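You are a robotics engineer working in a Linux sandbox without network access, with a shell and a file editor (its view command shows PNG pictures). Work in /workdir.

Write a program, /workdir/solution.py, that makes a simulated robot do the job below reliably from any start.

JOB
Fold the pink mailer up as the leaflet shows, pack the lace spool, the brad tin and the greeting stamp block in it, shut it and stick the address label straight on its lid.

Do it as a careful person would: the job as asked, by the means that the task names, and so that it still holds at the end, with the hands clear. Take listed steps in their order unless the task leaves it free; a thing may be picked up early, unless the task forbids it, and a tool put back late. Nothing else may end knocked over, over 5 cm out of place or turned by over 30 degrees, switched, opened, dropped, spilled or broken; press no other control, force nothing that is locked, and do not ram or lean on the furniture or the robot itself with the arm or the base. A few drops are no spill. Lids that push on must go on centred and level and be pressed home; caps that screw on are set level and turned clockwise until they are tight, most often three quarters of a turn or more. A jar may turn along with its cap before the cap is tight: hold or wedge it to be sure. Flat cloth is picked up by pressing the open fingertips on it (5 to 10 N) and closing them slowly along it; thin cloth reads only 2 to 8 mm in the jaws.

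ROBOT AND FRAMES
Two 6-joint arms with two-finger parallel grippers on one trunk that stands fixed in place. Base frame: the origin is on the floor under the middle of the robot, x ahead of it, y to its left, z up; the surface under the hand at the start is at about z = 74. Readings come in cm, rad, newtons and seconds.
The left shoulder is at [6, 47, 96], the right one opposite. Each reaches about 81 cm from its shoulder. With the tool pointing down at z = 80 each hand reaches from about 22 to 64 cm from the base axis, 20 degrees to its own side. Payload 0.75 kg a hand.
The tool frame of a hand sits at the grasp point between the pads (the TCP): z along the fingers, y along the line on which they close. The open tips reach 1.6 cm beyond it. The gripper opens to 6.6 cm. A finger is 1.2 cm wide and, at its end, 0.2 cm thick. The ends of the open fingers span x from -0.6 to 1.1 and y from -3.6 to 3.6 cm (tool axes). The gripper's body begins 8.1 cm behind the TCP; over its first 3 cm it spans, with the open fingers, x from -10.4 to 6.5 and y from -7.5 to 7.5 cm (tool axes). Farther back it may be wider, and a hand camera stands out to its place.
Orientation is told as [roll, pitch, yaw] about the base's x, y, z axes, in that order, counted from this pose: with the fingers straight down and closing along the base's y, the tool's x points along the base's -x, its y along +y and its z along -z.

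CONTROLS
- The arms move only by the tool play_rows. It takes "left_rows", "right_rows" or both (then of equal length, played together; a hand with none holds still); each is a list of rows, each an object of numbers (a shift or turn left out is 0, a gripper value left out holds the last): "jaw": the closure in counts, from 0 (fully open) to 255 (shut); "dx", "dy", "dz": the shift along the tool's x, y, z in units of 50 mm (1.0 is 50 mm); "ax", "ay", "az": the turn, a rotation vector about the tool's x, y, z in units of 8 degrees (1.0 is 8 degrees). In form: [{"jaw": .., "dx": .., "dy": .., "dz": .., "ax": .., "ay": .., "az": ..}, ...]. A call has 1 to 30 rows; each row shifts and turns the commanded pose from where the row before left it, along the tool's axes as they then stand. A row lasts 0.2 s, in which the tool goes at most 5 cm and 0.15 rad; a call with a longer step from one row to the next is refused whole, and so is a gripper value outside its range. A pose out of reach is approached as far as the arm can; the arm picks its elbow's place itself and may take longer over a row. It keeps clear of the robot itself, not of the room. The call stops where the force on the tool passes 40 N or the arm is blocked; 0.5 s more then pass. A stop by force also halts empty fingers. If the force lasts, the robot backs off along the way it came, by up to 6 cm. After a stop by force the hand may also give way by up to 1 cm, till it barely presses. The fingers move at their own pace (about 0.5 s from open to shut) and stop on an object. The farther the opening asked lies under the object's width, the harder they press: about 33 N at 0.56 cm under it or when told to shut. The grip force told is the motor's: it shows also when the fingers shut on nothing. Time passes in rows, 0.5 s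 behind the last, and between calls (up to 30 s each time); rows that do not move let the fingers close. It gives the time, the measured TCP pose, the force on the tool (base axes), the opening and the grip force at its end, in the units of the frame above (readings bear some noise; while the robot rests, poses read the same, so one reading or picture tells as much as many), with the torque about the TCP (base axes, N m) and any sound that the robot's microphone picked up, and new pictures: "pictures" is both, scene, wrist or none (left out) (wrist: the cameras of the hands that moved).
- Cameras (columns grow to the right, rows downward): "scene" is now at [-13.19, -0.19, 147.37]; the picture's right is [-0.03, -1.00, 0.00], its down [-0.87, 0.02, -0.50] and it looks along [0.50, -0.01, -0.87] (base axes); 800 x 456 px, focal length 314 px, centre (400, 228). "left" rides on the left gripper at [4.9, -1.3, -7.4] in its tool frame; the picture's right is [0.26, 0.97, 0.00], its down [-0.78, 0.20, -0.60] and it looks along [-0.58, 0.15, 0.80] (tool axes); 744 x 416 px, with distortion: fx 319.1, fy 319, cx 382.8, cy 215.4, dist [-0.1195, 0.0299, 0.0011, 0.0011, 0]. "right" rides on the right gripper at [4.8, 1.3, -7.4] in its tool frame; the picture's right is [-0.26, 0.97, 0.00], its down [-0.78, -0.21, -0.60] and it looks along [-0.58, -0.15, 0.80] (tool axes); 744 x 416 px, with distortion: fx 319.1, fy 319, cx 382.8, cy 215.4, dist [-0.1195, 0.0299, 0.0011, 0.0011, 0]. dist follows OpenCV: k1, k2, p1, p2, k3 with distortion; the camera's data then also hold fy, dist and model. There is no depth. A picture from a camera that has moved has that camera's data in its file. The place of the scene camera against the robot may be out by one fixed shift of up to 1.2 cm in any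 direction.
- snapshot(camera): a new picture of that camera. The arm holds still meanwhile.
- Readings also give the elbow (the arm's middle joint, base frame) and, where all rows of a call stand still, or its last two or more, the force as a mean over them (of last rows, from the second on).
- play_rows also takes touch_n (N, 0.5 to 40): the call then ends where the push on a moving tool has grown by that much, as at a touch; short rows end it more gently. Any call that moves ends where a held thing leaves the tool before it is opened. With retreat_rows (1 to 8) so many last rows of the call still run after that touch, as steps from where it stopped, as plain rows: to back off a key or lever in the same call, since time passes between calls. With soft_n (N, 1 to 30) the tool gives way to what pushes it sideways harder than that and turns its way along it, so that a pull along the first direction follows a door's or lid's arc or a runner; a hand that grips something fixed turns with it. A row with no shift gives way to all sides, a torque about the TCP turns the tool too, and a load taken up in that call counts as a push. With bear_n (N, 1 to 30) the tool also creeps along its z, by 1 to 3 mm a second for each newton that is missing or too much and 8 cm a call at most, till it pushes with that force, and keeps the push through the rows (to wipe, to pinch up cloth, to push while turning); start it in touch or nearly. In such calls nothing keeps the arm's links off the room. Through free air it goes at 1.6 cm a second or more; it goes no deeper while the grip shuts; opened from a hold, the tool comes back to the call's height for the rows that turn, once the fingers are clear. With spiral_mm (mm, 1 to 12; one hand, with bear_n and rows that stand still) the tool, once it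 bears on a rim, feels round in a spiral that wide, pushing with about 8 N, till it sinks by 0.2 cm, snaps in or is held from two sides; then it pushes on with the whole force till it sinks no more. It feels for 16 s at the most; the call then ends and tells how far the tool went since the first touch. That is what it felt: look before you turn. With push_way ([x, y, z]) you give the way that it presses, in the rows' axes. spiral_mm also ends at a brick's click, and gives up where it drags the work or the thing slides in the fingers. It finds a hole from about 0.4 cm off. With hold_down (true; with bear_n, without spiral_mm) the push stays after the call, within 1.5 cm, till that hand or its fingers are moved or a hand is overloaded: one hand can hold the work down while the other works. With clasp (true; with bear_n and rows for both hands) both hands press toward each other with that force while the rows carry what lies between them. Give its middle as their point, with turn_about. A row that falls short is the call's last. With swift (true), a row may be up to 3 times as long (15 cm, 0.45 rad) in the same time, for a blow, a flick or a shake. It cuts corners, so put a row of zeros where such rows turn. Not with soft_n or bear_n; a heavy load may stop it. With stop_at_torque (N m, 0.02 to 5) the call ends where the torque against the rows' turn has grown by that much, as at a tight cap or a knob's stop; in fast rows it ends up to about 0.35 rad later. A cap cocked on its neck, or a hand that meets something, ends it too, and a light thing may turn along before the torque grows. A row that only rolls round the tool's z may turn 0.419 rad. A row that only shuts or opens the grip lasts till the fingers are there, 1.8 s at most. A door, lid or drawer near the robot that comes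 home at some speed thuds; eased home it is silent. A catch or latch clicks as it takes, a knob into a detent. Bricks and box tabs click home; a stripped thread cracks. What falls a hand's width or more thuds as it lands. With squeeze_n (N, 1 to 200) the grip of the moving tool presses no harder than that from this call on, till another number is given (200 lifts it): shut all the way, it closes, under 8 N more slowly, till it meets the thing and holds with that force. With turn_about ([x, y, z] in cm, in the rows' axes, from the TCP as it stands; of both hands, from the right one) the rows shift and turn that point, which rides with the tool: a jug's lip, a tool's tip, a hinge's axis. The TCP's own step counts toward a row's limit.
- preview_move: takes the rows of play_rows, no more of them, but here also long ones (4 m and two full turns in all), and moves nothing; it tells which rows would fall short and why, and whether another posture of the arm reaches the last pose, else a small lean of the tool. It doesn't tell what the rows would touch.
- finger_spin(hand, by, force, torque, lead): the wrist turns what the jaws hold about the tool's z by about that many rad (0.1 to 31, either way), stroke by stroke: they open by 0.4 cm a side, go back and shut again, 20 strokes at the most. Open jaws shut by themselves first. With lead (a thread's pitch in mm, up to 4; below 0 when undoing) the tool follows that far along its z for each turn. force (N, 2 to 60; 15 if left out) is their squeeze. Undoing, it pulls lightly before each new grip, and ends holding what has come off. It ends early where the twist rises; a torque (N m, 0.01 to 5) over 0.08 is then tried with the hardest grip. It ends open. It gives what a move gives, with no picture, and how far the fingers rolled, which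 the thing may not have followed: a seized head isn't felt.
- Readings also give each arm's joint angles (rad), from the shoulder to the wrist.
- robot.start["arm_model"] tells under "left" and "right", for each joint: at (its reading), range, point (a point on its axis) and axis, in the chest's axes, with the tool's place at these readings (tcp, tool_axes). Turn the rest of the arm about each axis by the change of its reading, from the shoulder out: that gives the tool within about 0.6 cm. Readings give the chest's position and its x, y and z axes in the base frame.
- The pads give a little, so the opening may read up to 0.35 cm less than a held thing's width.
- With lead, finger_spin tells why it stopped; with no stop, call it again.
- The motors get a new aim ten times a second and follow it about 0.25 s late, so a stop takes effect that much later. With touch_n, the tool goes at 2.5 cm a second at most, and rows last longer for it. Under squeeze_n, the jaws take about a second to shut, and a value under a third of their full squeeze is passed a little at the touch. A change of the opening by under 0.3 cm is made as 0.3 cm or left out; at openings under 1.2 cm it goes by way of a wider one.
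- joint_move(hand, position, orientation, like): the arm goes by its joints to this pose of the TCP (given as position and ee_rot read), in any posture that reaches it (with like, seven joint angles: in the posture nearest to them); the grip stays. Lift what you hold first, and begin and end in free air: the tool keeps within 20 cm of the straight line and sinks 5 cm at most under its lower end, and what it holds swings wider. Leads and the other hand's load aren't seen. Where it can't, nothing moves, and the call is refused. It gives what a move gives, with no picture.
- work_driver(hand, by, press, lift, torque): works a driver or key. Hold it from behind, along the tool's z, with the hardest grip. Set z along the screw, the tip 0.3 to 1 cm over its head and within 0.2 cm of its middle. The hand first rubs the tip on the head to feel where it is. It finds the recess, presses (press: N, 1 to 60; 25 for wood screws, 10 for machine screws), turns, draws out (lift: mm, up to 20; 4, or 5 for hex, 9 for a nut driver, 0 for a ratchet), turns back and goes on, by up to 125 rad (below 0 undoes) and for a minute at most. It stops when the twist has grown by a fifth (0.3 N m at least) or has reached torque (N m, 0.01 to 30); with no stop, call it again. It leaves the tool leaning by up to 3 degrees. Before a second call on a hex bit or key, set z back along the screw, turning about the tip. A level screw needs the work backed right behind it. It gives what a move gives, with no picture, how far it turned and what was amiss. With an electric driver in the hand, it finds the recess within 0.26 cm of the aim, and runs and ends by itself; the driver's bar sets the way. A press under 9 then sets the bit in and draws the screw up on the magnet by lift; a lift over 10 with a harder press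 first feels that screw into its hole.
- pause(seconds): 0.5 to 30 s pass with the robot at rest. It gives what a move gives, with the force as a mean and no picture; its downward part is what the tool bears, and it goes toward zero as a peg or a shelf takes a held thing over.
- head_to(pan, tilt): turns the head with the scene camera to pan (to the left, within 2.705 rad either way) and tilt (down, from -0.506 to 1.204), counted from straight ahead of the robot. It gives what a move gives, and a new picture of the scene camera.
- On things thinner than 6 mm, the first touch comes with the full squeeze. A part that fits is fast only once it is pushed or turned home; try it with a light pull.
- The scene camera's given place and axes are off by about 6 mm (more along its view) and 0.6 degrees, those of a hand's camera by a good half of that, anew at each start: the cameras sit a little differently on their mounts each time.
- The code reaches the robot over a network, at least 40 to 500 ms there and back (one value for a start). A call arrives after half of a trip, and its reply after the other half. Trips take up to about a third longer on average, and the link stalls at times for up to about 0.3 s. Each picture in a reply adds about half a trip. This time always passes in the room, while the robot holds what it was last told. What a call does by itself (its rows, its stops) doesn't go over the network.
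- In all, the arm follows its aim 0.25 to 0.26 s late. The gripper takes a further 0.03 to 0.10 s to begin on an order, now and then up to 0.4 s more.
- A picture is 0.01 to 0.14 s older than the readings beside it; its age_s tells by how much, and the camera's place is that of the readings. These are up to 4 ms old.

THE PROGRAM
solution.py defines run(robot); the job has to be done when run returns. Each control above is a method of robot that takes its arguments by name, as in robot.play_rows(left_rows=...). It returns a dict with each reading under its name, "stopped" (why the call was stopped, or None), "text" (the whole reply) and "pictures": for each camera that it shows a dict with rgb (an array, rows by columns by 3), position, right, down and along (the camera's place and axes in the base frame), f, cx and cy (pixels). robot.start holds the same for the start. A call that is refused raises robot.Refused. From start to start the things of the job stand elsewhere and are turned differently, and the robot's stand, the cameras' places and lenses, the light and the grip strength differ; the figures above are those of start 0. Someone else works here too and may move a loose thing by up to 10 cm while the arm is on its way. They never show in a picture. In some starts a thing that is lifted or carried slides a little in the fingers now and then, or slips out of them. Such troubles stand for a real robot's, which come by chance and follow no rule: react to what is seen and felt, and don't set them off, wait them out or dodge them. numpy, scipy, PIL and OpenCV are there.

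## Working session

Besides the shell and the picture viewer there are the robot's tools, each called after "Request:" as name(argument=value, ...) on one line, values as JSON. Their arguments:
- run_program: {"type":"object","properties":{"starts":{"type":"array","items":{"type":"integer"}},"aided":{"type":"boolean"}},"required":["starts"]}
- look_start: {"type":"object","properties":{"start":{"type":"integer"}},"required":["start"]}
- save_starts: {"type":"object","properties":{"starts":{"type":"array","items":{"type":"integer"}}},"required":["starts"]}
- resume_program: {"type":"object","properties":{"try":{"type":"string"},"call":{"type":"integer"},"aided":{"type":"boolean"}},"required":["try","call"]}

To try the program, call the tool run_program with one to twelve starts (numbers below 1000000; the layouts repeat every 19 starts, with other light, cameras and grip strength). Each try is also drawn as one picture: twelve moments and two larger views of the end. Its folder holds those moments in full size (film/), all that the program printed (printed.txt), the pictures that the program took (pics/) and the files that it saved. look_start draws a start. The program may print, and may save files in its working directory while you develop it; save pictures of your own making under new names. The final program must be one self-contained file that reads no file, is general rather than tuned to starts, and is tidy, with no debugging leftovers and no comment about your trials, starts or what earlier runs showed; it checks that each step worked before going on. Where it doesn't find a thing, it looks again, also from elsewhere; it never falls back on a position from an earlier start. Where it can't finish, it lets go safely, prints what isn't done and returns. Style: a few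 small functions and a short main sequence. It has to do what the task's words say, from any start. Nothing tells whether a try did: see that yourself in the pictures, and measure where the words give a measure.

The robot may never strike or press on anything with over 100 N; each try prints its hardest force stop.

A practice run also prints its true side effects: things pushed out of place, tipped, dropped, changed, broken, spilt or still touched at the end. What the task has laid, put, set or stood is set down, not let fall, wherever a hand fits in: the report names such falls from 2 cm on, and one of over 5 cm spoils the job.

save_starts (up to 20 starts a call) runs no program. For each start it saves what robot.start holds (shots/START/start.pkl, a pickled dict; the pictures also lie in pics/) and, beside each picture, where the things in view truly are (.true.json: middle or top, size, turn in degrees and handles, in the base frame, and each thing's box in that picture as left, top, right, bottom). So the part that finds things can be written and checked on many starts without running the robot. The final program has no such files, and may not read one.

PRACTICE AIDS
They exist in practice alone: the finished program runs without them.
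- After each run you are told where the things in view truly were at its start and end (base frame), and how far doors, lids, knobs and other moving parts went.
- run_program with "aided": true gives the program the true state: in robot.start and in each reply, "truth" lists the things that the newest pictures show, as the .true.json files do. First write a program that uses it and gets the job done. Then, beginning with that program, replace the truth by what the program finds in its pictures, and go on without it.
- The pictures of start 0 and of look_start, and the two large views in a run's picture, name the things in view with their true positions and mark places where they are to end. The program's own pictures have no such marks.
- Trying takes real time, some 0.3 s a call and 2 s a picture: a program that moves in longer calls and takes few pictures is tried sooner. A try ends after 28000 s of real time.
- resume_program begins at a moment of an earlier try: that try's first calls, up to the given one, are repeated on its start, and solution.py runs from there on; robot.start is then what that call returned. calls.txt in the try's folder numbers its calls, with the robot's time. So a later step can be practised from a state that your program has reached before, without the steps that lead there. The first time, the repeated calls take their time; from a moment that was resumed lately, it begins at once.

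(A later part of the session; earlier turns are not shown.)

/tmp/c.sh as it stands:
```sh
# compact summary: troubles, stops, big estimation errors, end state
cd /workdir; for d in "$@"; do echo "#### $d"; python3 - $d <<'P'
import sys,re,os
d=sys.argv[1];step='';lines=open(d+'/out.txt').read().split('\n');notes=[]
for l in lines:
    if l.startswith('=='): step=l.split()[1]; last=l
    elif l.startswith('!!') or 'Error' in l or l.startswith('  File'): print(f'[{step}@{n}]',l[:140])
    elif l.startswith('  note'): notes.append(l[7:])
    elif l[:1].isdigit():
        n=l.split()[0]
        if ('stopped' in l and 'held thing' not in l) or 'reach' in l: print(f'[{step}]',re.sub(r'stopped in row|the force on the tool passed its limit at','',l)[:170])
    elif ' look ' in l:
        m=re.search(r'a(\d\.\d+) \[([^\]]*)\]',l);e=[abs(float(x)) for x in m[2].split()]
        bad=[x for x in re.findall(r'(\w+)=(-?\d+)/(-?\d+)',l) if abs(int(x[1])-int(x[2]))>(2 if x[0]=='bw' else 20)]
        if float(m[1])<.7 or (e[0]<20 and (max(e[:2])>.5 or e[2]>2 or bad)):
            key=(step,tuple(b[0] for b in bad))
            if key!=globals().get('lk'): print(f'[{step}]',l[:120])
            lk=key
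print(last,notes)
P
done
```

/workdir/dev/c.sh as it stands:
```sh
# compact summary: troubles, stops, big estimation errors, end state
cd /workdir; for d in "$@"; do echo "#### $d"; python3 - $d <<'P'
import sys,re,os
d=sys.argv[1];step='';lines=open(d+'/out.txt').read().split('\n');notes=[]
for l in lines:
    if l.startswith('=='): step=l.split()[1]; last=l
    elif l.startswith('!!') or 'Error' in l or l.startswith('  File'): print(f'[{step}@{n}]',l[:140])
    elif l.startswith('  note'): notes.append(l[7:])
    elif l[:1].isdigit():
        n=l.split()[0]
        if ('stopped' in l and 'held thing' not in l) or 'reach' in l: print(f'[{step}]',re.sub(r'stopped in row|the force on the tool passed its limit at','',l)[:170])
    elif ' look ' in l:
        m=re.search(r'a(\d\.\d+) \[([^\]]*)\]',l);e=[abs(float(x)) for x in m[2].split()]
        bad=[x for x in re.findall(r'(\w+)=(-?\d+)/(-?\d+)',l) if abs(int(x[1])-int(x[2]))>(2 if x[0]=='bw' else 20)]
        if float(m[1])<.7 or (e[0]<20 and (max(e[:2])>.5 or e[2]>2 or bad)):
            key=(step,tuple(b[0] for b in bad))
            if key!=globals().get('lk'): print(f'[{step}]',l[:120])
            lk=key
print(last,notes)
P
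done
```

Request:
run_program(starts=[3,4,9,18], aided=true)

```text
start 3: the program ran to its end; ended at 729 s after 325 calls; force stops 5, the hardest at 44 N; side effects: swap box right back ear is still touched; swap box right front ear is still touched; picture: runs/081_start3/film.png
truly, at the start (base frame, cm): pink mailer middle [31.2, -2.5, 74.1], turned -92.0 degrees; lace spool middle [29.0, 38.9, 75.3], turned 93.0 degrees; pink mailer inside top [31.6, -2.5, 74.3], turned -92.0 degrees; brad tin middle [29.5, 29.5, 75.3], turned -87.0 degrees; greeting stamp block middle [34.2, 34.5, 75.3], turned -87.0 degrees; address label middle [41.0, 34.8, 82.0], turned -87.0 degrees; pink mailer front wall middle [22.4, -2.2, 74.1], turned to 0.0 degrees (shut 90.0, open 0.0); pink mailer left outer wall middle [31.6, 10.0, 74.1], turned to -0.0 degrees (shut 90.0, open 0.0); pink mailer left front ear middle [22.9, 9.3, 74.1], turned to -0.0 degrees (shut 90.0, open 0.0); pink mailer left wall top middle [31.7, 13.5, 74.1], turned to 0.0 degrees (shut 90.0, open 0.0); pink mailer back wall middle [40.0, -2.7, 74.1], turned to -0.0 degrees (shut 90.0, open 0.0); pink mailer left back ear middle [40.2, 8.8, 74.1], turned to 0.0 degrees (shut 90.0, open 0.0); pink mailer left inner wall middle [31.8, 16.9, 74.1], turned to 0.0 degrees (shut 90.0, open 0.0); pink mailer right front ear middle [22.2, -13.7, 74.1], turned to -0.0 degrees (shut 90.0, open 0.0); pink mailer right outer wall middle [30.9, -15.0, 74.1], turned to -0.0 degrees (shut 90.0, open 0.0); pink mailer right back ear middle [39.6, -14.2, 74.1], turned to 0.0 degrees (shut 90.0, open 0.0)
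truly, at the end (base frame, cm): pink mailer middle [39.8, -3.1, 74.3], turned -106.0 degrees; lace spool middle [29.0, 38.9, 75.3], turned 93.0 degrees; pink mailer inside top [40.2, -3.2, 74.4], turned -106.0 degrees; brad tin middle [29.5, 29.5, 75.3], turned -87.0 degrees; greeting stamp block middle [34.2, 34.5, 75.3], turned -87.0 degrees; address label middle [41.0, 34.8, 82.0], turned -87.0 degrees; pink mailer right back ear middle [41.4, -13.4, 78.0], turned to 80.0 degrees (shut 90.0, open 0.0); pink mailer right outer wall middle [36.3, -15.1, 74.3], turned to 1.5 degrees (shut 90.0, open 0.0); pink mailer right front ear middle [34.4, -10.5, 77.1], turned to 100.1 degrees (shut 90.0, open 0.0); pink mailer right wall top middle [35.4, -18.5, 74.4], turned to 0.2 degrees (shut 90.0, open 0.0); pink mailer right lid wing middle [46.1, -15.9, 85.5], turned to 0.1 degrees (shut 90.0, open 0.0); pink mailer back wall middle [46.3, -5.0, 77.3], turned to 69.2 degrees (shut 90.0, open 0.0); pink mailer right inner wall middle [34.4, -21.8, 74.5], turned to 0.0 degrees (shut 90.0, open 0.0); pink mailer front wall middle [34.4, -1.6, 77.3], turned to 92.4 degrees (shut 90.0, open 0.0); pink mailer lid middle [49.1, -5.8, 85.5], turned to 0.0 degrees (shut 90.0, open 0.0); pink mailer left inner wall middle [42.7, 7.2, 81.1], turned to 66.8 degrees (shut 90.0, open 0.0)
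truly, parts that move: pink mailer front wall turns from 90 (shut) to 0 (open) degrees: 0 at the start, 0 to 139.6 on the way, 92.4 at the end; pink mailer left outer wall turns from 90 (shut) to 0 (open) degrees: -0 at the start, -0 to 90.4 on the way, 88.5 at the end; pink mailer left front ear turns from 90 (shut) to 0 (open) degrees: -0 at the start, -9.6 to 144 on the way, 81.3 at the end; pink mailer left wall top turns from 90 (shut) to 0 (open) degrees: 0 at the start, 0 to 74.5 on the way, 38.1 at the end; pink mailer back wall turns from 90 (shut) to 0 (open) degrees: -0 at the start, -0 to 88.7 on the way, 69.2 at the end; pink mailer left back ear turns from 90 (shut) to 0 (open) degrees: 0 at the start, 0 to 153 on the way, 89.3 at the end; pink mailer left inner wall turns from 90 (shut) to 0 (open) degrees: 0 at the start, 0 to 112.3 on the way, 66.8 at the end; pink mailer right front ear turns from 90 (shut) to 0 (open) degrees: -0 at the start, -9.6 to 144.7 on the way, 100.1 at the end
squaring the front wall: the front wall does not stay up
the left side: the tabs of the left side have not clicked in
the left side: the tabs of the left side have not clicked in
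the left side: the back wall does not stay upright
the left side: the back wall does not stay upright
NOT DONE the left side

start 4: the program ran to its end; ended at 554 s after 266 calls; force stops 2, the hardest at 46 N; side effects: none; picture: runs/081_start4/film.png
truly, at the start (base frame, cm): pink mailer middle [31.7, -9.6, 74.1], turned -78.0 degrees; lace spool middle [23.6, 29.9, 75.3], turned 92.0 degrees; pink mailer inside top [32.1, -9.5, 74.3], turned -78.0 degrees; brad tin middle [23.9, 20.5, 75.3], turned -88.0 degrees; greeting stamp block middle [28.7, 25.4, 75.3], turned -88.0 degrees; address label middle [35.6, 25.6, 82.0], turned -88.0 degrees; label feeder middle [39.6, 25.8, 78.2], turned -88.0 degrees; brick chimney middle [40.5, 36.5, 75.7], turned -82.0 degrees; little street lamp middle [47.0, 38.0, 77.8], turned 90.0 degrees; brown project board middle [33.5, 25.6, 74.2], turned -88.0 degrees; little shop counter middle [41.0, 44.5, 75.7], turned -85.0 degrees; pink mailer left outer wall middle [29.2, 2.7, 74.1], turned to -0.0 degrees (shut 90.0, open 0.0); little rose pot middle [47.5, 45.8, 75.6], turned 90.0 degrees; pink mailer left front ear middle [20.9, -0.1, 74.1], turned to -0.0 degrees (shut 90.0, open 0.0); pink mailer front wall middle [23.1, -11.3, 74.1], turned to 0.0 degrees (shut 90.0, open 0.0); pink mailer left wall top middle [28.4, 6.1, 74.1], turned to 0.0 degrees (shut 90.0, open 0.0)
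truly, at the end (base frame, cm): pink mailer middle [37.2, -7.5, 74.2], turned -90.0 degrees; lace spool middle [23.6, 29.9, 75.3], turned 92.0 degrees; pink mailer inside top [37.6, -7.5, 74.3], turned -90.0 degrees; brad tin middle [23.9, 20.5, 75.3], turned -88.0 degrees; greeting stamp block middle [28.7, 25.4, 75.3], turned -88.0 degrees; address label middle [35.6, 25.6, 82.0], turned -88.0 degrees; label feeder middle [39.6, 25.8, 78.2], turned -88.0 degrees; pink mailer left inner wall middle [37.1, 11.9, 74.2], turned to 0.0 degrees (shut 90.0, open 0.0); pink mailer right inner wall middle [37.3, -26.9, 74.2], turned to 0.1 degrees (shut 90.0, open 0.0); pink mailer left wall top middle [37.1, 8.5, 74.2], turned to -0.0 degrees (shut 90.0, open 0.0); pink mailer right wall top middle [37.3, -23.5, 74.2], turned to 0.2 degrees (shut 90.0, open 0.0); pink mailer left outer wall middle [37.2, 5.0, 74.2], turned to 0.0 degrees (shut 90.0, open 0.0); pink mailer right outer wall middle [37.3, -20.0, 74.2], turned to 0.0 degrees (shut 90.0, open 0.0); brown project board middle [33.5, 25.6, 74.2], turned -88.0 degrees; pink t-shirt middle [40.8, -45.4, 77.3], its own corners (two of the hem, then the upper outer ends) [[38.4, -48.3, 74.1], [39.4, -42.4, 74.1], [37.8, -36.5, 74.1], [45.4, -50.0, 74.1]], the middle of its top edge [42.2, -42.7, 80.0], 19% lying open; pink mailer left back ear middle [45.8, 4.1, 74.2], turned to 0.0 degrees (shut 90.0, open 0.0)
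truly, parts that move: pink mailer left outer wall turns from 90 (shut) to 0 (open) degrees: -0 at the start, -0 to 0.1 on the way, 0 at the end; pink mailer left front ear turns from 90 (shut) to 0 (open) degrees: -0 at the start, -0 to -0 on the way, 0 at the end; pink mailer front wall turns from 90 (shut) to 0 (open) degrees: 0 at the start, 0 to 2.7 on the way, 2.7 at the end; pink mailer left wall top turns from 90 (shut) to 0 (open) degrees: 0 at the start, -0.1 to 0 on the way, -0 at the end; pink mailer left inner wall turns from 90 (shut) to 0 (open) degrees: 0 at the start, 0 to 0 on the way, 0 at the end; pink mailer left back ear turns from 90 (shut) to 0 (open) degrees: 0 at the start, 0 to 0.1 on the way, 0 at the end; pink mailer left lid wing turns from 90 (shut) to 0 (open) degrees: 0 at the start, 0 to 0.1 on the way, 0.1 at the end; pink mailer right inner wall turns from 90 (shut) to 0 (open) degrees: 0 at the start, 0 to 0.1 on the way, 0.1 at the end
the front wall: the front wall does not stay up
the front wall: the front wall does not stay up
the front wall: the front wall does not stay up
the front wall: the front wall does not stay up
NOT DONE the front wall

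start 9: the program ran to its end; ended at 810 s after 336 calls; force stops 0; side effects: none; picture: runs/081_start9/film.png
truly, at the start (base frame, cm): pink mailer middle [30.3, -11.5, 74.1], turned -107.0 degrees; lace spool middle [37.8, 30.4, 75.3], turned 90.0 degrees; pink mailer inside top [30.7, -11.6, 74.3], turned -107.0 degrees; brad tin middle [37.8, 21.0, 75.3], turned -90.0 degrees; greeting stamp block middle [42.8, 25.8, 75.3], turned -90.0 degrees; address label middle [49.6, 25.8, 82.0], turned -90.0 degrees; pink mailer left outer wall middle [34.0, 0.5, 74.1], turned to -0.0 degrees (shut 90.0, open 0.0); pink mailer left back ear middle [42.0, -3.0, 74.1], turned to 0.0 degrees (shut 90.0, open 0.0); pink mailer back wall middle [38.7, -14.1, 74.1], turned to -0.0 degrees (shut 90.0, open 0.0); pink mailer left wall top middle [35.0, 3.8, 74.1], turned to 0.0 degrees (shut 90.0, open 0.0); pink mailer left front ear middle [25.4, 2.1, 74.1], turned to -0.0 degrees (shut 90.0, open 0.0); pink mailer front wall middle [21.9, -8.9, 74.1], turned to -0.0 degrees (shut 90.0, open 0.0); pink mailer left inner wall middle [36.0, 7.1, 74.1], turned to 0.0 degrees (shut 90.0, open 0.0); pink mailer left lid wing middle [50.1, -6.6, 74.1], turned to 0.0 degrees (shut 90.0, open 0.0); pink mailer lid middle [47.0, -16.6, 74.1], turned to -0.0 degrees (shut 90.0, open 0.0); pink mailer right back ear middle [35.2, -25.0, 74.1], turned to 0.0 degrees (shut 90.0, open 0.0)
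truly, at the end (base frame, cm): pink mailer middle [38.5, -0.6, 74.1], turned -90.0 degrees; lace spool middle [37.8, 30.4, 75.3], turned 90.0 degrees; pink mailer inside top [38.9, -0.6, 74.3], turned -90.0 degrees; brad tin middle [37.8, 21.0, 75.3], turned -90.0 degrees; greeting stamp block middle [42.8, 25.8, 75.3], turned -90.0 degrees; address label middle [49.6, 25.8, 82.0], turned -90.0 degrees; pink mailer right lid wing middle [44.4, -11.1, 86.0], turned to 0.1 degrees (shut 90.0, open 0.0); pink mailer left lid wing middle [44.3, 10.0, 86.0], turned to 0.1 degrees (shut 90.0, open 0.0); pink mailer right wall top middle [38.6, -9.6, 80.4], turned to 92.0 degrees (shut 90.0, open 0.0); pink mailer left wall top middle [38.5, 8.4, 80.5], turned to 83.1 degrees (shut 90.0, open 0.0); pink mailer right outer wall middle [38.6, -10.0, 77.3], turned to 89.6 degrees (shut 90.0, open 0.0); pink mailer right inner wall middle [38.6, -9.2, 77.3], turned to 87.4 degrees (shut 90.0, open 0.0); pink mailer right front ear middle [35.4, -9.6, 77.2], turned to 89.5 degrees (shut 90.0, open 0.0); pink mailer left outer wall middle [38.5, 8.8, 77.3], turned to 89.6 degrees (shut 90.0, open 0.0); pink mailer right back ear middle [41.8, -9.6, 77.2], turned to 89.5 degrees (shut 90.0, open 0.0); pink mailer left inner wall middle [38.5, 8.0, 77.4], turned to 96.2 degrees (shut 90.0, open 0.0)
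truly, parts that move: pink mailer left outer wall turns from 90 (shut) to 0 (open) degrees: -0 at the start, -0 to 90.4 on the way, 89.6 at the end; pink mailer left back ear turns from 90 (shut) to 0 (open) degrees: 0 at the start, 0 to 152.4 on the way, 89.5 at the end; pink mailer back wall turns from 90 (shut) to 0 (open) degrees: -0 at the start, -0 to 89.4 on the way, 89.4 at the end; pink mailer left wall top turns from 90 (shut) to 0 (open) degrees: 0 at the start, -0.1 to 99.3 on the way, 83.1 at the end; pink mailer left front ear turns from 90 (shut) to 0 (open) degrees: -0 at the start, -50 to 150.4 on the way, 89.5 at the end; pink mailer front wall turns from 90 (shut) to 0 (open) degrees: -0 at the start, -0 to 152.4 on the way, 89.3 at the end; pink mailer left inner wall turns from 90 (shut) to 0 (open) degrees: 0 at the start, -0.1 to 107.8 on the way, 96.2 at the end; pink mailer left lid wing turns from 90 (shut) to 0 (open) degrees: 0 at the start, 0 to 0.1 on the way, 0.1 at the end
the front wall: the front wall does not stay up
packing the stamp block: a place is out of reach
packing the stamp block: a place is out of reach
packing the stamp block: a place is out of reach
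packing the stamp block: a place is out of reach
NOT DONE packing the stamp block

start 18: the program ran to its end; ended at 1060 s after 481 calls; force stops 0; side effects: none; picture: runs/081_start18/film.png
truly, at the start (base frame, cm): pink mailer middle [26.2, -3.9, 74.1], turned -86.0 degrees; lace spool middle [50.2, 24.0, 75.3], turned -96.0 degrees; pink mailer inside top [26.6, -3.9, 74.3], turned -86.0 degrees; brad tin middle [51.1, 33.3, 75.3], turned 84.0 degrees; greeting stamp block middle [45.7, 29.2, 75.3], turned 84.0 degrees; address label middle [38.8, 29.8, 82.0], turned 84.0 degrees; pink mailer back wall middle [35.0, -3.4, 74.1], turned to -0.0 degrees (shut 90.0, open 0.0); pink mailer lid middle [43.6, -2.8, 74.1], turned to -0.0 degrees (shut 90.0, open 0.0); pink mailer left back ear middle [34.1, 8.1, 74.1], turned to 0.0 degrees (shut 90.0, open 0.0); pink mailer left lid wing middle [43.0, 7.7, 74.1], turned to 0.0 degrees (shut 90.0, open 0.0); pink mailer right back ear middle [35.6, -14.9, 74.1], turned to 0.0 degrees (shut 90.0, open 0.0); pink mailer left outer wall middle [25.4, 8.5, 74.1], turned to -0.0 degrees (shut 90.0, open 0.0); pink mailer right lid wing middle [44.3, -13.3, 74.1], turned to 0.0 degrees (shut 90.0, open 0.0); pink mailer tuck flap middle [51.9, -2.3, 74.1], turned to -0.0 degrees (shut 90.0, open 0.0); label feeder middle [34.8, 30.2, 78.2], turned 84.0 degrees; pink mailer right outer wall middle [27.0, -16.4, 74.1], turned to -0.0 degrees (shut 90.0, open 0.0)
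truly, at the end (base frame, cm): address label middle [38.8, 29.8, 82.0], turned 84.0 degrees; label feeder middle [34.8, 30.2, 78.2], turned 84.0 degrees; pink mailer right wall top middle [35.2, -9.3, 80.5], turned to 82.1 degrees (shut 90.0, open 0.0); pink mailer left wall top middle [34.6, 8.7, 80.5], turned to 84.5 degrees (shut 90.0, open 0.0); brown project board middle [40.9, 29.6, 74.2], turned 84.0 degrees; pink mailer right outer wall middle [35.2, -9.6, 77.3], turned to 89.6 degrees (shut 90.0, open 0.0); pink mailer right inner wall middle [35.2, -8.9, 77.4], turned to 97.2 degrees (shut 90.0, open 0.0); pink mailer right lid wing middle [35.2, -8.0, 77.9], turned to 102.8 degrees (shut 90.0, open 0.0); pink mailer left outer wall middle [34.5, 9.0, 77.3], turned to 89.6 degrees (shut 90.0, open 0.0); pink mailer left inner wall middle [34.6, 8.3, 77.4], turned to 94.8 degrees (shut 90.0, open 0.0); pink mailer left lid wing middle [34.7, 7.4, 78.0], turned to 102.8 degrees (shut 90.0, open 0.0); pink t-shirt middle [45.8, -40.4, 77.3], its own corners (two of the hem, then the upper outer ends) [[43.4, -43.3, 74.1], [44.4, -37.4, 74.1], [42.8, -31.5, 74.1], [50.4, -45.0, 74.1]], the middle of its top edge [47.2, -37.7, 80.0], 19% lying open; pink mailer lid middle [34.9, -0.3, 80.2], turned to 91.2 degrees (shut 90.0, open 0.0); brick chimney middle [45.5, 41.5, 75.7], turned -82.0 degrees; pink mailer back wall middle [40.5, -0.1, 77.3], turned to 91.2 degrees (shut 90.0, open 0.0); pink mailer front wall middle [29.2, -0.5, 77.3], turned to 89.2 degrees (shut 90.0, open 0.0)
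truly, parts that move: pink mailer back wall turns from 90 (shut) to 0 (open) degrees: -0 at the start, -0 to 91.2 on the way, 91.2 at the end; pink mailer lid turns from 90 (shut) to 0 (open) degrees: -0 at the start, -0.2 to 91.2 on the way, 91.2 at the end; pink mailer left back ear turns from 90 (shut) to 0 (open) degrees: 0 at the start, 0 to 156.5 on the way, 89.5 at the end; pink mailer left lid wing turns from 90 (shut) to 0 (open) degrees: 0 at the start, 0 to 172 on the way, 102.8 at the end; pink mailer right back ear turns from 90 (shut) to 0 (open) degrees: 0 at the start, 0 to 153.8 on the way, 89.5 at the end; pink mailer left outer wall turns from 90 (shut) to 0 (open) degrees: -0 at the start, -0 to 90.3 on the way, 89.6 at the end; pink mailer right lid wing turns from 90 (shut) to 0 (open) degrees: 0 at the start, -9.9 to 172 on the way, 102.8 at the end; pink mailer tuck flap turns from 90 (shut) to 0 (open) degrees: -0 at the start, -0.5 to 115.2 on the way, 88.4 at the end
squaring the front wall: the front wall does not stay up
packing the lace spool: the mailer has been moved
the label: a place is out of the left arm's reach
the label: a place is out of the left arm's reach
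the label: a place is out of the left arm's reach
the label: a place is out of the left arm's reach
NOT DONE the label
```

```bash
cd /workdir; sh /tmp/c.sh $(ls -dt runs/*_start* | head -4 | sort -V)
```

```text
#### runs/081_start3
[1]   53 look lrlrlr a0.51 [-0.3 0 0.6] 
[3]   97 look r a0.65 [-1.4 -0.5 1.2] fw=93/83
[7@189] !! squaring the front wall: the front wall does not stay up
[9]   246 look l a0.84 [-0.2 -0.1 0.2] low=44/90
[9@270] !! the left side: the tabs of the left side have not clicked in
[9]   277 look l a0.79 [-0.3 -0.2 0.6] low=51/51 lwt=4/38 liw=57/67
[9] 281 fold_side.roll_side l [7.1 0.5 6.6] e[-1.1 1.1 5.9] F[-4 4 4] w5.0 | low=53 lfe=102 lbe=91 liw=62 box[39.5 -5.5 -96 0]  8 (left hand):  42 N (th
[9] 282 fold_side.roll_side l [6.7 0.5 6.6] e[-2 0.9 5.4] F[1 -1 6] w1.5 | low=71 lfe=139 lbe=88 liw=60  28 (left hand):  40 N (t
[9] 283 fold_side.roll_side l [6.5 0.5 6.5] e[-3.6 2.2 7.8] F[-1 1 2] w0.0 | lfe=91 lwt=37 liw=80  27 (left hand):  44 N (t
[9] 287 fold_side.roll_side l [5.5 0.4 6] e[-4.9 2.2 7.9] F[0 -2 2] w0.0 | fw=89 low=76 lfe=108 lwt=37 liw=81  6 (left hand):  40 N (th
[9] 291 fold_side.roll_side l [5.7 0.2 5.7] e[-4.6 2 7.6] F[-2 0 2] w0.0 | fw=85 lfe=87 lwt=34 lbe=100 liw=86 box[39.1 -4.5 -97 0]  11 (left hand):  40 N (t
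[9@299] !! the left side: the tabs of the left side have not clicked in
[9]   306 look l a0.92 [-0.4 -0.2 -0.5] low=51/88 lwt=15/38 liw=63/67 rbe=91/71
[9]   314 look l a0.74 [-0.3 0 -0.8] fw=73/84 bw=86/82 low=51/88 lwt=15/38 rbe=91/75
[9@315] !! the left side: the back wall does not stay upright
[9]   320 look l a0.66 [-0.2 0.6 -0.5] fw=75/88 bw=83/75 lfe=92/81 low=56/88 lwt=22/38 liw=82/67 rfe=78/98 rbe=91/79
[9]   322 look l a0.58 [-0.2 -0.1 -0.9] fw=76/92 bw=91/70 lfe=91/81 low=51/88 lwt=24/38 liw=82/67 rfe=78/101 rbe=91/80
[9@325] !! the left side: the back wall does not stay upright
[9@325] !! NOT DONE the left side
== 9 the left side from call 236 []
#### runs/081_start4
[2] 83 pry.both l [5.1 1.9 0.6] e[-0.4 3.5 3.6] F[-2 7 19] w0.0 r [-3.2 -8.2 0.5] e[-1.6 -4 -0.5] F[-6 -11 -3] w6.6 |  box[37.8 -7.9 -90 0]  left hand out of reach, approache
[2] 85 pry.both l [5.9 2.9 0.7] e[-0.5 2 3] F[0 0 0] w0.0 r [-1 -3.4 6.5] e[2.5 6.7 1.6] F[4 -2 1] w6.6 |   6 (left hand):  43 N (th
[2@88] !! the front wall: the front wall does not stay up
[2] 150 pry.both l [4.9 1.9 0.7] e[-0.4 3.7 3.5] F[0 0 2] w0.0 r [-3.4 -8.4 0.5] e[-1.9 -4.5 -0.6] F[1 -1 2] w6.6 |   7 (left hand): the arm was blocked (hand on something ou
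[2@155] !! the front wall: the front wall does not stay up
[2] 202 pry.both l [4.9 2.1 0.7] e[-0.2 3.9 3.4] F[1 0 2] w0.0 r [-3.5 -8.4 0.5] e[-1.9 -4.5 -0.6] F[1 -1 2] w6.6 |   7 (left hand): the arm was blocked (hand on something ou
[2@207] !! the front wall: the front wall does not stay up
[2]   224 look lr a0.67 [-0.4 0.1 0.5] 
[2] 254 pry.both l [4.9 1.9 0.6] e[-0.1 3.8 3.2] F[-4 7 21] w0.0 r [-3.4 -8.4 0.5] e[-1.8 -4.5 -0.6] F[-6 -9 -3] w6.6 |   left hand out of reach, approached as far as the arm
[2] 255 fold_front_wall.pry r [-3.4 -8.4 0.5] e[-2.6 -6.2 -4.2] F[-6 -10 -3] w6.6 |   right hand out of reach, approached as far as the arm can: row 1 (row 1: the arm would m
[2] 256 pry.both l [5 1.9 0.7] e[-1.3 0.9 3] F[0 1 0] w0.0 r [-2.3 -6.4 6.3] e[1.2 3.7 1.3] F[1 -2 0] w6.6 | fw=3  4 (left hand):  46 N (th
[2@259] !! the front wall: the front wall does not stay up
[2@266] !! NOT DONE the front wall
== 2 the front wall from call 70 []
#### runs/081_start9
[1]   43 look lr a0.97 [0.6 0.3 0] 
[2]   57 look lr a0.99 [0.6 0.3 0.4] 
[2@86] !! the front wall: the front wall does not stay up
[3]   124 look r a0.94 [0.6 0.3 0.1] 
[4]   153 look r a0.95 [0.6 0.2 -0.4] 
[5]   176 look lr a0.95 [0.6 0.3 0.3] 
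[6]   189 look l a0.98 [0.6 0.3 0.3] 
[7]   215 look l a1.00 [0.6 0.3 0.3] 
[8]   223 look lr a0.98 [0.6 0.3 0.3] 
[9]   249 look l a0.87 [0.8 0.1 0.8] 
[10]   272 look l a0.86 [0.7 0.2 0.2] lwt=90/81 rbe=104/92
[11]   305 look r a0.84 [0.7 0.4 0.4] 
[11@312] !! packing the stamp block: a place is out of reach
[11@318] !! packing the stamp block: a place is out of reach
[11@324] !! packing the stamp block: a place is out of reach
[11@330] !! packing the stamp block: a place is out of reach
[11@336] !! NOT DONE packing the stamp block
== 11 packing the stamp block from call 304 []
#### runs/081_start18
[1]   47 look lr a0.66 [-0.4 -0.2 -1.1] 
[2]   59 look lr a0.99 [-0.6 -0.3 -0.8] 
[3]   91 look r a0.79 [-0.9 -0.8 -0.4] 
[4]   118 look r a0.97 [-0.6 -0.4 -1.3] 
[5]   141 look lr a0.96 [-0.6 -0.4 -0.7] 
[6]   166 look l a0.93 [-0.6 -0.3 -0.8] lfe=93/82 lbe=25/23
[7]   175 look l a0.99 [-0.6 -0.3 -0.7] lfe=96/82
[7@183] !! squaring the front wall: the front wall does not stay up
[8]   203 look lr a0.99 [-0.6 -0.4 -0.9] lfe=100/82
[9]   240 look l a0.88 [-0.6 -0.3 -0.4] low=45/88
[9]   258 look l a0.86 [-0.6 -0.4 -0.9] rbe=99/90
[10]   259 look l a0.88 [-0.6 -0.4 -0.8] rbe=100/90
[11]   295 look r a0.92 [-0.6 -0.5 -1.2] 
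[13@347] !! packing the lace spool: the mailer has been moved
[15]   403 look r a0.86 [-0.6 -0.5 -1] 
[18@458] !! the label: a place is out of the left arm's reach
[18@464] !! the label: a place is out of the left arm's reach
[18@470] !! the label: a place is out of the left arm's reach
[18@476] !! the label: a place is out of the left arm's reach
[18@481] !! NOT DONE the label
== 18 the label from call 455 []
```

```bash
cd /workdir && wc -l src/*.py && cat src/a_geometry.py src/b_rig.py
```

```text
  208 src/a_geometry.py
  174 src/b_rig.py
   90 src/c_mailer.py
  164 src/d_sight.py
   51 src/d_things.py
  271 src/e_fold.py
   78 src/e_pack.py
   67 src/e_shut.py
   82 src/e_tag.py
  118 src/f_job.py
  244 src/g_steps.py
    9 src/h_run.py
 1556 total
"""Folds a mailer box from its flat blank, packs three things in it, shuts it and labels it."""
import re
from collections import namedtuple
from contextlib import contextmanager

import cv2
import numpy as np
from scipy.ndimage import map_coordinates
from scipy.optimize import least_squares
from scipy.spatial.transform import Rotation

TABLE = 74.0
OPEN = 6.6
HANDS = ('left', 'right')
OTHER = {'left': 'right', 'right': 'left'}
SIGN = {'left': -1, 'right': 1}

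Aim = namedtuple('Aim', 'p R gap')


class Failed(Exception):
    """A step could not be done."""


def require(condition, trouble):
    if not condition:
        raise Failed(trouble)


# ---------------------------------------------------------------- geometry

def vec(*v):
    return np.array(v, float)


def unit(v):
    return np.asarray(v, float) / np.linalg.norm(v)


def sin(degrees):
    return np.sin(np.radians(degrees))


def cos(degrees):
    return np.cos(np.radians(degrees))


def turn(rotvec):
    return cv2.Rodrigues(np.asarray(rotvec, float))[0]


def rotvec(R):
    return Rotation.from_matrix(R).as_rotvec()


def rot_y(a):
    c, s = np.cos(a), np.sin(a)
    return np.array([[c, 0, s], [0, 1, 0], [-s, 0, c]])


def rot_z(a):
    c, s = np.cos(a), np.sin(a)
    return np.array([[c, -s, 0], [s, c, 0], [0, 0, 1]])


def wrap(a, period=2 * np.pi):
    return (a + period / 2) % period - period / 2


def down(x=0, y=0):
    """The direction of fingers that point down and lean, tip first, by so many degrees toward x and y."""
    return unit([np.tan(np.radians(x)), np.tan(np.radians(y)), -1])


class Frame:
    """An origin and three axes, possibly mirrored, in which places for a hand are told."""

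    def __init__(self, origin, axes):
        self.origin, self.axes = np.asarray(origin, float), axes

    def point(self, p):
        return self.origin + np.asarray(p, float) @ self.axes.T

    def local(self, p):
        return (np.asarray(p, float) - self.origin) @ self.axes

    def aim(self, tip, along, camera, gap, finger=None):
        """The tool pose with the fingers along a direction and the hand camera on a given side.

        The tip of the finger on the side `finger`, else the point between both tips, comes to `tip`."""
        z = unit(self.axes @ along)
        y = unit(np.cross(z, self.axes @ camera))
        R = np.column_stack([np.cross(y, z), y, z])
        which = 0 if finger is None else np.sign(y @ self.axes @ finger)
        return Aim(self.point(tip) - R @ vec(.25, which * gap / 2, 1.6), R, gap)


BASE = Frame([0, 0, 0], np.eye(3))


def level(place):
    """The frame of a thing that stands at (x, y, z, yaw)."""
    return Frame(place[:3], rot_z(np.radians(place[3])))


def shifted(aim, x=0, y=0, z=0):
    return aim._replace(p=aim.p + vec(x, y, z))


# ---------------------------------------------------------------- the arms

JOINT_LOW = vec(-3.054, -1.815, .2, -3.054, -1.83, -3.054)
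JOINT_HIGH = vec(3.054, 1.22, 3.1, 3.054, 2.199, 3.054)
STIFFNESS = vec(80, 280, 270, 60, 120, 10)
FARTHEST_PUSH = 4.9
UPPER_ARM, FOREARM, HAND_LENGTH = vec(5.95, 0, 30), 30.0, 19.97


def shoulder(hand):
    return vec(6, -47 * SIGN[hand], 96)


def raised(hand, aim, height):
    """The aim with the fingertips at least so far over the table, drawn in as far as the arm's length asks."""
    aim = shifted(aim, z=max(0, TABLE + height + 1.6 - aim.p[2]))
    stretch = aim.p - HAND_LENGTH * aim.R[:, 2] - shoulder(hand)
    return shifted(aim, *-max(0, np.linalg.norm(stretch) - 59) * unit(stretch * [1, 1, 0]))


def viewpoint(frame, lean, camera, distance):
    """An aim from which the hand's camera sees the origin of a frame clear of the open fingers."""
    R = frame.aim((0, 0, 0), down(*lean), camera, OPEN).R
    return Aim(frame.origin - R @ vec(-3, 0, distance), R, OPEN)


def easy_aim(hand, tip):
    """Shut fingertips at a place, with the hand in the plane of the arm and leaning back toward the shoulder."""
    away = (tip - shoulder(hand)) * [1, 1, 0]
    lean = np.interp(np.linalg.norm(away), (52, 64), (2, 26))
    return BASE.aim(tip, sin(lean) * unit(away) - vec(0, 0, cos(lean)), -away, 0)


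def arm_chain(hand, q):
    """Elbow, wrist, tool point, tool axes and the six joint axes."""
    m = SIGN[hand]
    R1 = rot_z(m * q[0])
    R2 = R1 @ rot_y(q[1])
    R3 = R2 @ rot_y(q[2])
    R4 = R3 @ rot_z(m * q[3])
    R5 = R4 @ rot_y(q[4])
    R6 = R5 @ rot_z(m * q[5])
    elbow = shoulder(hand) + R2 @ UPPER_ARM
    wrist = elbow + R3[:, 2] * FOREARM
    axes = [m * R1[:, 2], R1[:, 1], R1[:, 1], m * R3[:, 2], R4[:, 1], m * R5[:, 2]]
    return elbow, wrist, wrist + R6[:, 2] * HAND_LENGTH, R6, np.array(axes)


def forward(hand, q):
    return arm_chain(hand, q)[2:4]


def inverse(hand, p, R):
    """Joint angles for a tool pose, or None where it is out of reach."""
    m, upper = SIGN[hand], np.linalg.norm(UPPER_ARM)
    w = p - HAND_LENGTH * R[:, 2] - shoulder(hand)
    bend = (w @ w - upper ** 2 - FOREARM ** 2) / (2 * upper * FOREARM)
    if abs(bend) > 1:
        return None
    bend, crank = np.arccos(bend), np.arctan2(UPPER_ARM[0], UPPER_ARM[2])
    waist = np.arctan2(w[1], w[0])
    lift = np.arctan2(np.hypot(w[0], w[1]), w[2]) - crank
    lift -= np.arctan2(FOREARM * np.sin(bend), upper + FOREARM * np.cos(bend))
    M = (rot_z(waist) @ rot_y(lift + bend + crank)).T @ R
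    q = vec(m * waist, lift, bend + crank, m * np.arctan2(M[1, 2], M[0, 2]),
            np.arccos(np.clip(M[2, 2], -1, 1)), m * np.arctan2(M[2, 1], -M[2, 0]))
    return q if (q > JOINT_LOW).all() and (q < JOINT_HIGH).all() else None


def pushing(hand, aim, force):
    """The aim beyond a touch at which the soft joints press there with the fingertips with a force (N)."""
    q = inverse(hand, aim.p, aim.R)
    if q is None:
        return aim
    elbow, wrist, p, R, axes = arm_chain(hand, q)
    levers = p + 1.6 * R[:, 2] - np.array([shoulder(hand), shoulder(hand), elbow, wrist, wrist, wrist])
    give = (np.cross(levers / 100, force) * axes).sum(1) / STIFFNESS
    return Aim(*forward(hand, q + give / max(1, np.linalg.norm(forward(hand, q + give)[0] - p) / FARTHEST_PUSH)), aim.gap)


def gravity_load(hand, q):
    """Rough torque (N m) that the arm's weight puts on each joint."""
    elbow, wrist, _, R, axes = arm_chain(hand, q)
    pivots = np.array([shoulder(hand), shoulder(hand), elbow, wrist, wrist, wrist])
    load = np.zeros(6)
    for centre, mass, last in (((pivots[0] + elbow) / 2, .8, 2), ((elbow + wrist) / 2, .7, 3),
                               (wrist + 8 * R[:, 2], .9, 6)):
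        arm = (centre - pivots[:last]) / 100
        load[:last] += 9.81 * mass * (arm[:, 0] * axes[:last, 1] - arm[:, 1] * axes[:last, 0])
    return load


def hand_parts(gap):
    """Points all over the two fingers, the rail, the motor and the camera of a hand, in its tool frame."""
    across, out, depth = np.mgrid[-1:1:3j, 0:1:2j, 0:9.7:20j].reshape(3, -1)
    thickness = gap / 2 + out * np.minimum(.2 + .32 * depth, 2.6)
    fingers = [np.column_stack([.25 + across * (.45 + .27 * depth), s * thickness, 1.6 - depth]) for s in (-1, 1)]
    blocks = (-3, 3, -7.5, 7.5, -12, -8.1), (-10.4, -3, -2.6, 2.6, -15, -10), (3, 6.5, -3.6, 3.6, -11, -6.8)
    return fingers + [np.mgrid[a:b:6j, c:d:11j, e:f:2j].reshape(3, -1).T for a, b, c, d, e, f in blocks]


# ---------------------------------------------------------------- moving

FRICTION = np.radians([.14, .9, .46, .13, .24, .16])
SAG = np.radians([0, -.165, -.06, -.5, -.6, 0])
FINGERS_DOWN = np.diag([-1., 1, -1])


def jaw(gap):
    return round(255 * (1 - gap / OPEN))


class Arm:
    """One arm: its calibration, where it is meant to be, and the pose that its motors were told."""

    def __init__(self, hand, reading):
        self.hand = hand
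        self.offset, self.flex, self.mount, self.shift = np.zeros(6), np.zeros(6), np.zeros(6), np.zeros(3)
        self.way, self.bias = np.zeros(6), np.zeros(6)
        self.read(reading)
        self.aim = Aim(*self.true_pose(), OPEN)
        self.stop()

    def read(self, reading):
        R = Rotation.from_euler('xyz', reading[self.hand + '_ee_rot']).as_matrix() @ FINGERS_DOWN
        self.pose = np.array(reading[self.hand + '_position']), R
        self.q = inverse(self.hand, *self.pose)
        if self.q is None:
            self.q = np.delete(reading[self.hand + '_joint angles'], 2)
        self.force = np.array(reading[self.hand + '_ft_force'])
        self.gap = reading[self.hand + '_gripper_width']

    def stop(self, keep_aim=False):
        """After a stop the motors hold about the pose that was reached."""
        self.told, self.exact = forward(self.hand, self.q + .65 * SAG * gravity_load(self.hand, self.q)), False
        if not keep_aim:
            self.q_aim, self.aim = self.q.copy(), Aim(*self.true_pose(), self.aim.gap)

    def true_pose(self, q=None):
        q = self.q if q is None else q
        p, R = forward(self.hand, q + self.offset + self.flex * gravity_load(self.hand, q))
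        return p + self.shift, R

    def body(self):
        """Convex parts, as points, that cover the hand and the forearm."""
        (p, R), (elbow, wrist, *_) = self.true_pose(), arm_chain(self.hand, self.q)
        ball = np.mgrid[-4:4:2j, -4:4:2j, -4:4:2j].reshape(3, -1).T
        links = [np.vstack([a + ball, b + ball]) for a, b in ((p - 13 * R[:, 2], wrist), (wrist, elbow))]
        return [p + part @ R.T for part in hand_parts(self.gap)] + links

    def joints(self, aim):
        """The joint readings at which the tool truly is at aim, or None."""
        q = inverse(self.hand, aim.p - self.shift, aim.R)
        return None if q is None else q - self.offset - self.flex * gravity_load(self.hand, q)

    def row(self, aim, slack):
        """The row that takes the tool on to aim, with the joints' sag and (unless slack) friction allowed for."""
        q = self.joints(aim)
        if not slack:
            self.way = np.clip(self.way + (q - self.q_aim) / np.radians(.1), -1, 1)
        p, R = forward(self.hand, q + self.way * FRICTION + SAG * gravity_load(self.hand, q) + self.bias)
        shift, spin = self.told[1].T @ (p - self.told[0]), rotvec(self.told[1].T @ R)
        spin *= min(1, .148 / max(np.linalg.norm(spin), 1e-9))
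        shift *= min(1, 4.9 / max(np.linalg.norm(shift), 1e-9))
        self.told = self.told[0] + self.told[1] @ shift, self.told[1] @ turn(spin)
        self.q_aim, self.aim = q, aim
        values = [*shift / 5, *np.degrees(spin) / 8, jaw(aim.gap)]
        return dict(zip(('dx', 'dy', 'dz', 'ax', 'ay', 'az', 'jaw'), map(float, values)))

    def line(self, aims, step, start=None):
        """Straight pieces through the aims, at most step cm a row."""
        path = [start or self.aim]
        for b in aims:
            a = path[-1]
            spin = rotvec(a.R.T @ b.R)
            n = int(np.ceil(max(np.linalg.norm(b.p - a.p) / step, np.linalg.norm(spin) / min(.12, .08 * step), .1)))
            path += [Aim(a.p + (b.p - a.p) * t, a.R @ turn(spin * t), b.gap) for t in np.arange(1, n + 1) / n]
        return path[1:]

    def arc(self, start, aim):
        """The way to an aim on which the joints turn evenly; for long moves in free air."""
        a, b = inverse(self.hand, *start[:2]), inverse(self.hand, *aim[:2])
        if a is None or b is None:
            raise Failed(f'a place is out of the {self.hand} arm\'s reach')
        for n in range(1, 200):
            poses = [forward(self.hand, a + (b - a) * t) for t in np.linspace(0, 1, n + 1)]
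            if all(np.linalg.norm(u[0] - v[0]) < 3.5 and np.linalg.norm(rotvec(u[1].T @ v[1])) < .125
                   for u, v in zip(poses, poses[1:])):
                return [Aim(p, R, aim.gap) for p, R in poses[1:]]


class Rig:
    """Both arms, moved in true coordinates."""

    def __init__(self, robot):
        self.robot = robot
        self.arms = {hand: Arm(hand, robot.start) for hand in HANDS}
        self.reply, self.clicks = robot.start, 0

    def take(self, reply):
        self.reply = reply
        self.clicks += sum(line.count('click') for line in reply['text'].splitlines() if line.startswith('heard'))
        for arm in self.arms.values():
            arm.read(reply)

    def play(self, paths, free=False, slack=False, **options):
        """Plays paths (hand: aims, one a row). Tells whether they ran to their end."""
        n, done = max(map(len, paths.values())), 0
        if any(self.arms[hand].joints(aim) is None for hand in paths for aim in paths[hand]):
            raise Failed('a place is out of reach')
        before = {hand: arm.q for hand, arm in self.arms.items()}
        while done < n:
            rows = {hand + '_rows': [self.arms[hand].row(path[min(i, len(path) - 1)], slack)
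                                     for i in range(done, min(n, done + 30))] for hand, path in paths.items()}
            self.take(self.robot.play_rows(**rows, **options))
            stopped = self.reply['stopped'] or ''
            if 'left the tool' in stopped:
                done += int(re.search(r'row (\d+)', stopped)[1]) - 1
                paths = {hand: paths.get(hand, [arm.aim]) for hand, arm in self.arms.items()}
                for arm in self.arms.values():
                    arm.stop(keep_aim=True)
            elif stopped or 'out of reach' in self.reply['text']:
                for hand in HANDS if stopped else paths:
                    self.arms[hand].stop()
                return False
            else:
                done += 30
        for hand in paths if free else ():
            arm = self.arms[hand]
            arm.bias += .3 * np.clip(arm.q_aim - arm.q, -.015, .015) * (abs(arm.q - before[hand]) > .015) * arm.exact
        return True

    def move(self, hand, *aims, step=1.5, **options):
        return self.play({hand: self.arms[hand].line(aims, step)}, **options)

    def both(self, aims, step=1.5, **options):
        """Moves both hands in step through their lists of aims."""
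        paths = {hand: self.arms[hand].line(aims[hand], step) for hand in HANDS}
        n = max(map(len, paths.values()))
        return self.play({hand: [path[i * len(path) // n] for i in range(n)] for hand, path in paths.items()}, **options)

    def grip(self, hand, gap, squeeze=200):
        """Opens or shuts the fingers and tells the opening that they come to."""
        self.arms[hand].aim = self.arms[hand].aim._replace(gap=gap)
        for _ in range(3):
            self.take(self.robot.play_rows(**{hand + '_rows': [{'jaw': jaw(gap)}]}, squeeze_n=squeeze))
            if not self.reply['stopped']:
                break
            for arm in self.arms.values():
                arm.stop()
        return self.arms[hand].gap

    def wait(self, seconds):
        self.take(self.robot.pause(seconds=seconds))

    def restate(self, hand):
        """Tells the motors their pose outright, since rows only count on from the last one."""
        arm = self.arms[hand]
        angles = Rotation.from_matrix(arm.told[1] @ FINGERS_DOWN).as_euler('xyz')
        self.take(self.robot.joint_move(hand=hand, position=arm.told[0].tolist(), orientation=angles.tolist(),
                                        like=np.insert(arm.q, 2, 0).tolist()))
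        arm.exact = True

    def travel(self, hand, aim, height):
        """Goes up till the fingers are height cm over the table, across, and down to aim."""
        arm = self.arms[hand]
        up, over = raised(hand, arm.aim, height), raised(hand, aim, height)
        if not arm.exact:
            self.move(hand, up, step=3)
            self.restate(hand)
        path = arm.line([up], 3) + arm.arc(up, over) + [over] + arm.line([aim], 2, start=over)
        if not self.play({hand: path}, free=True):
            raise Failed(f'the {hand} arm was stopped on its way')
```

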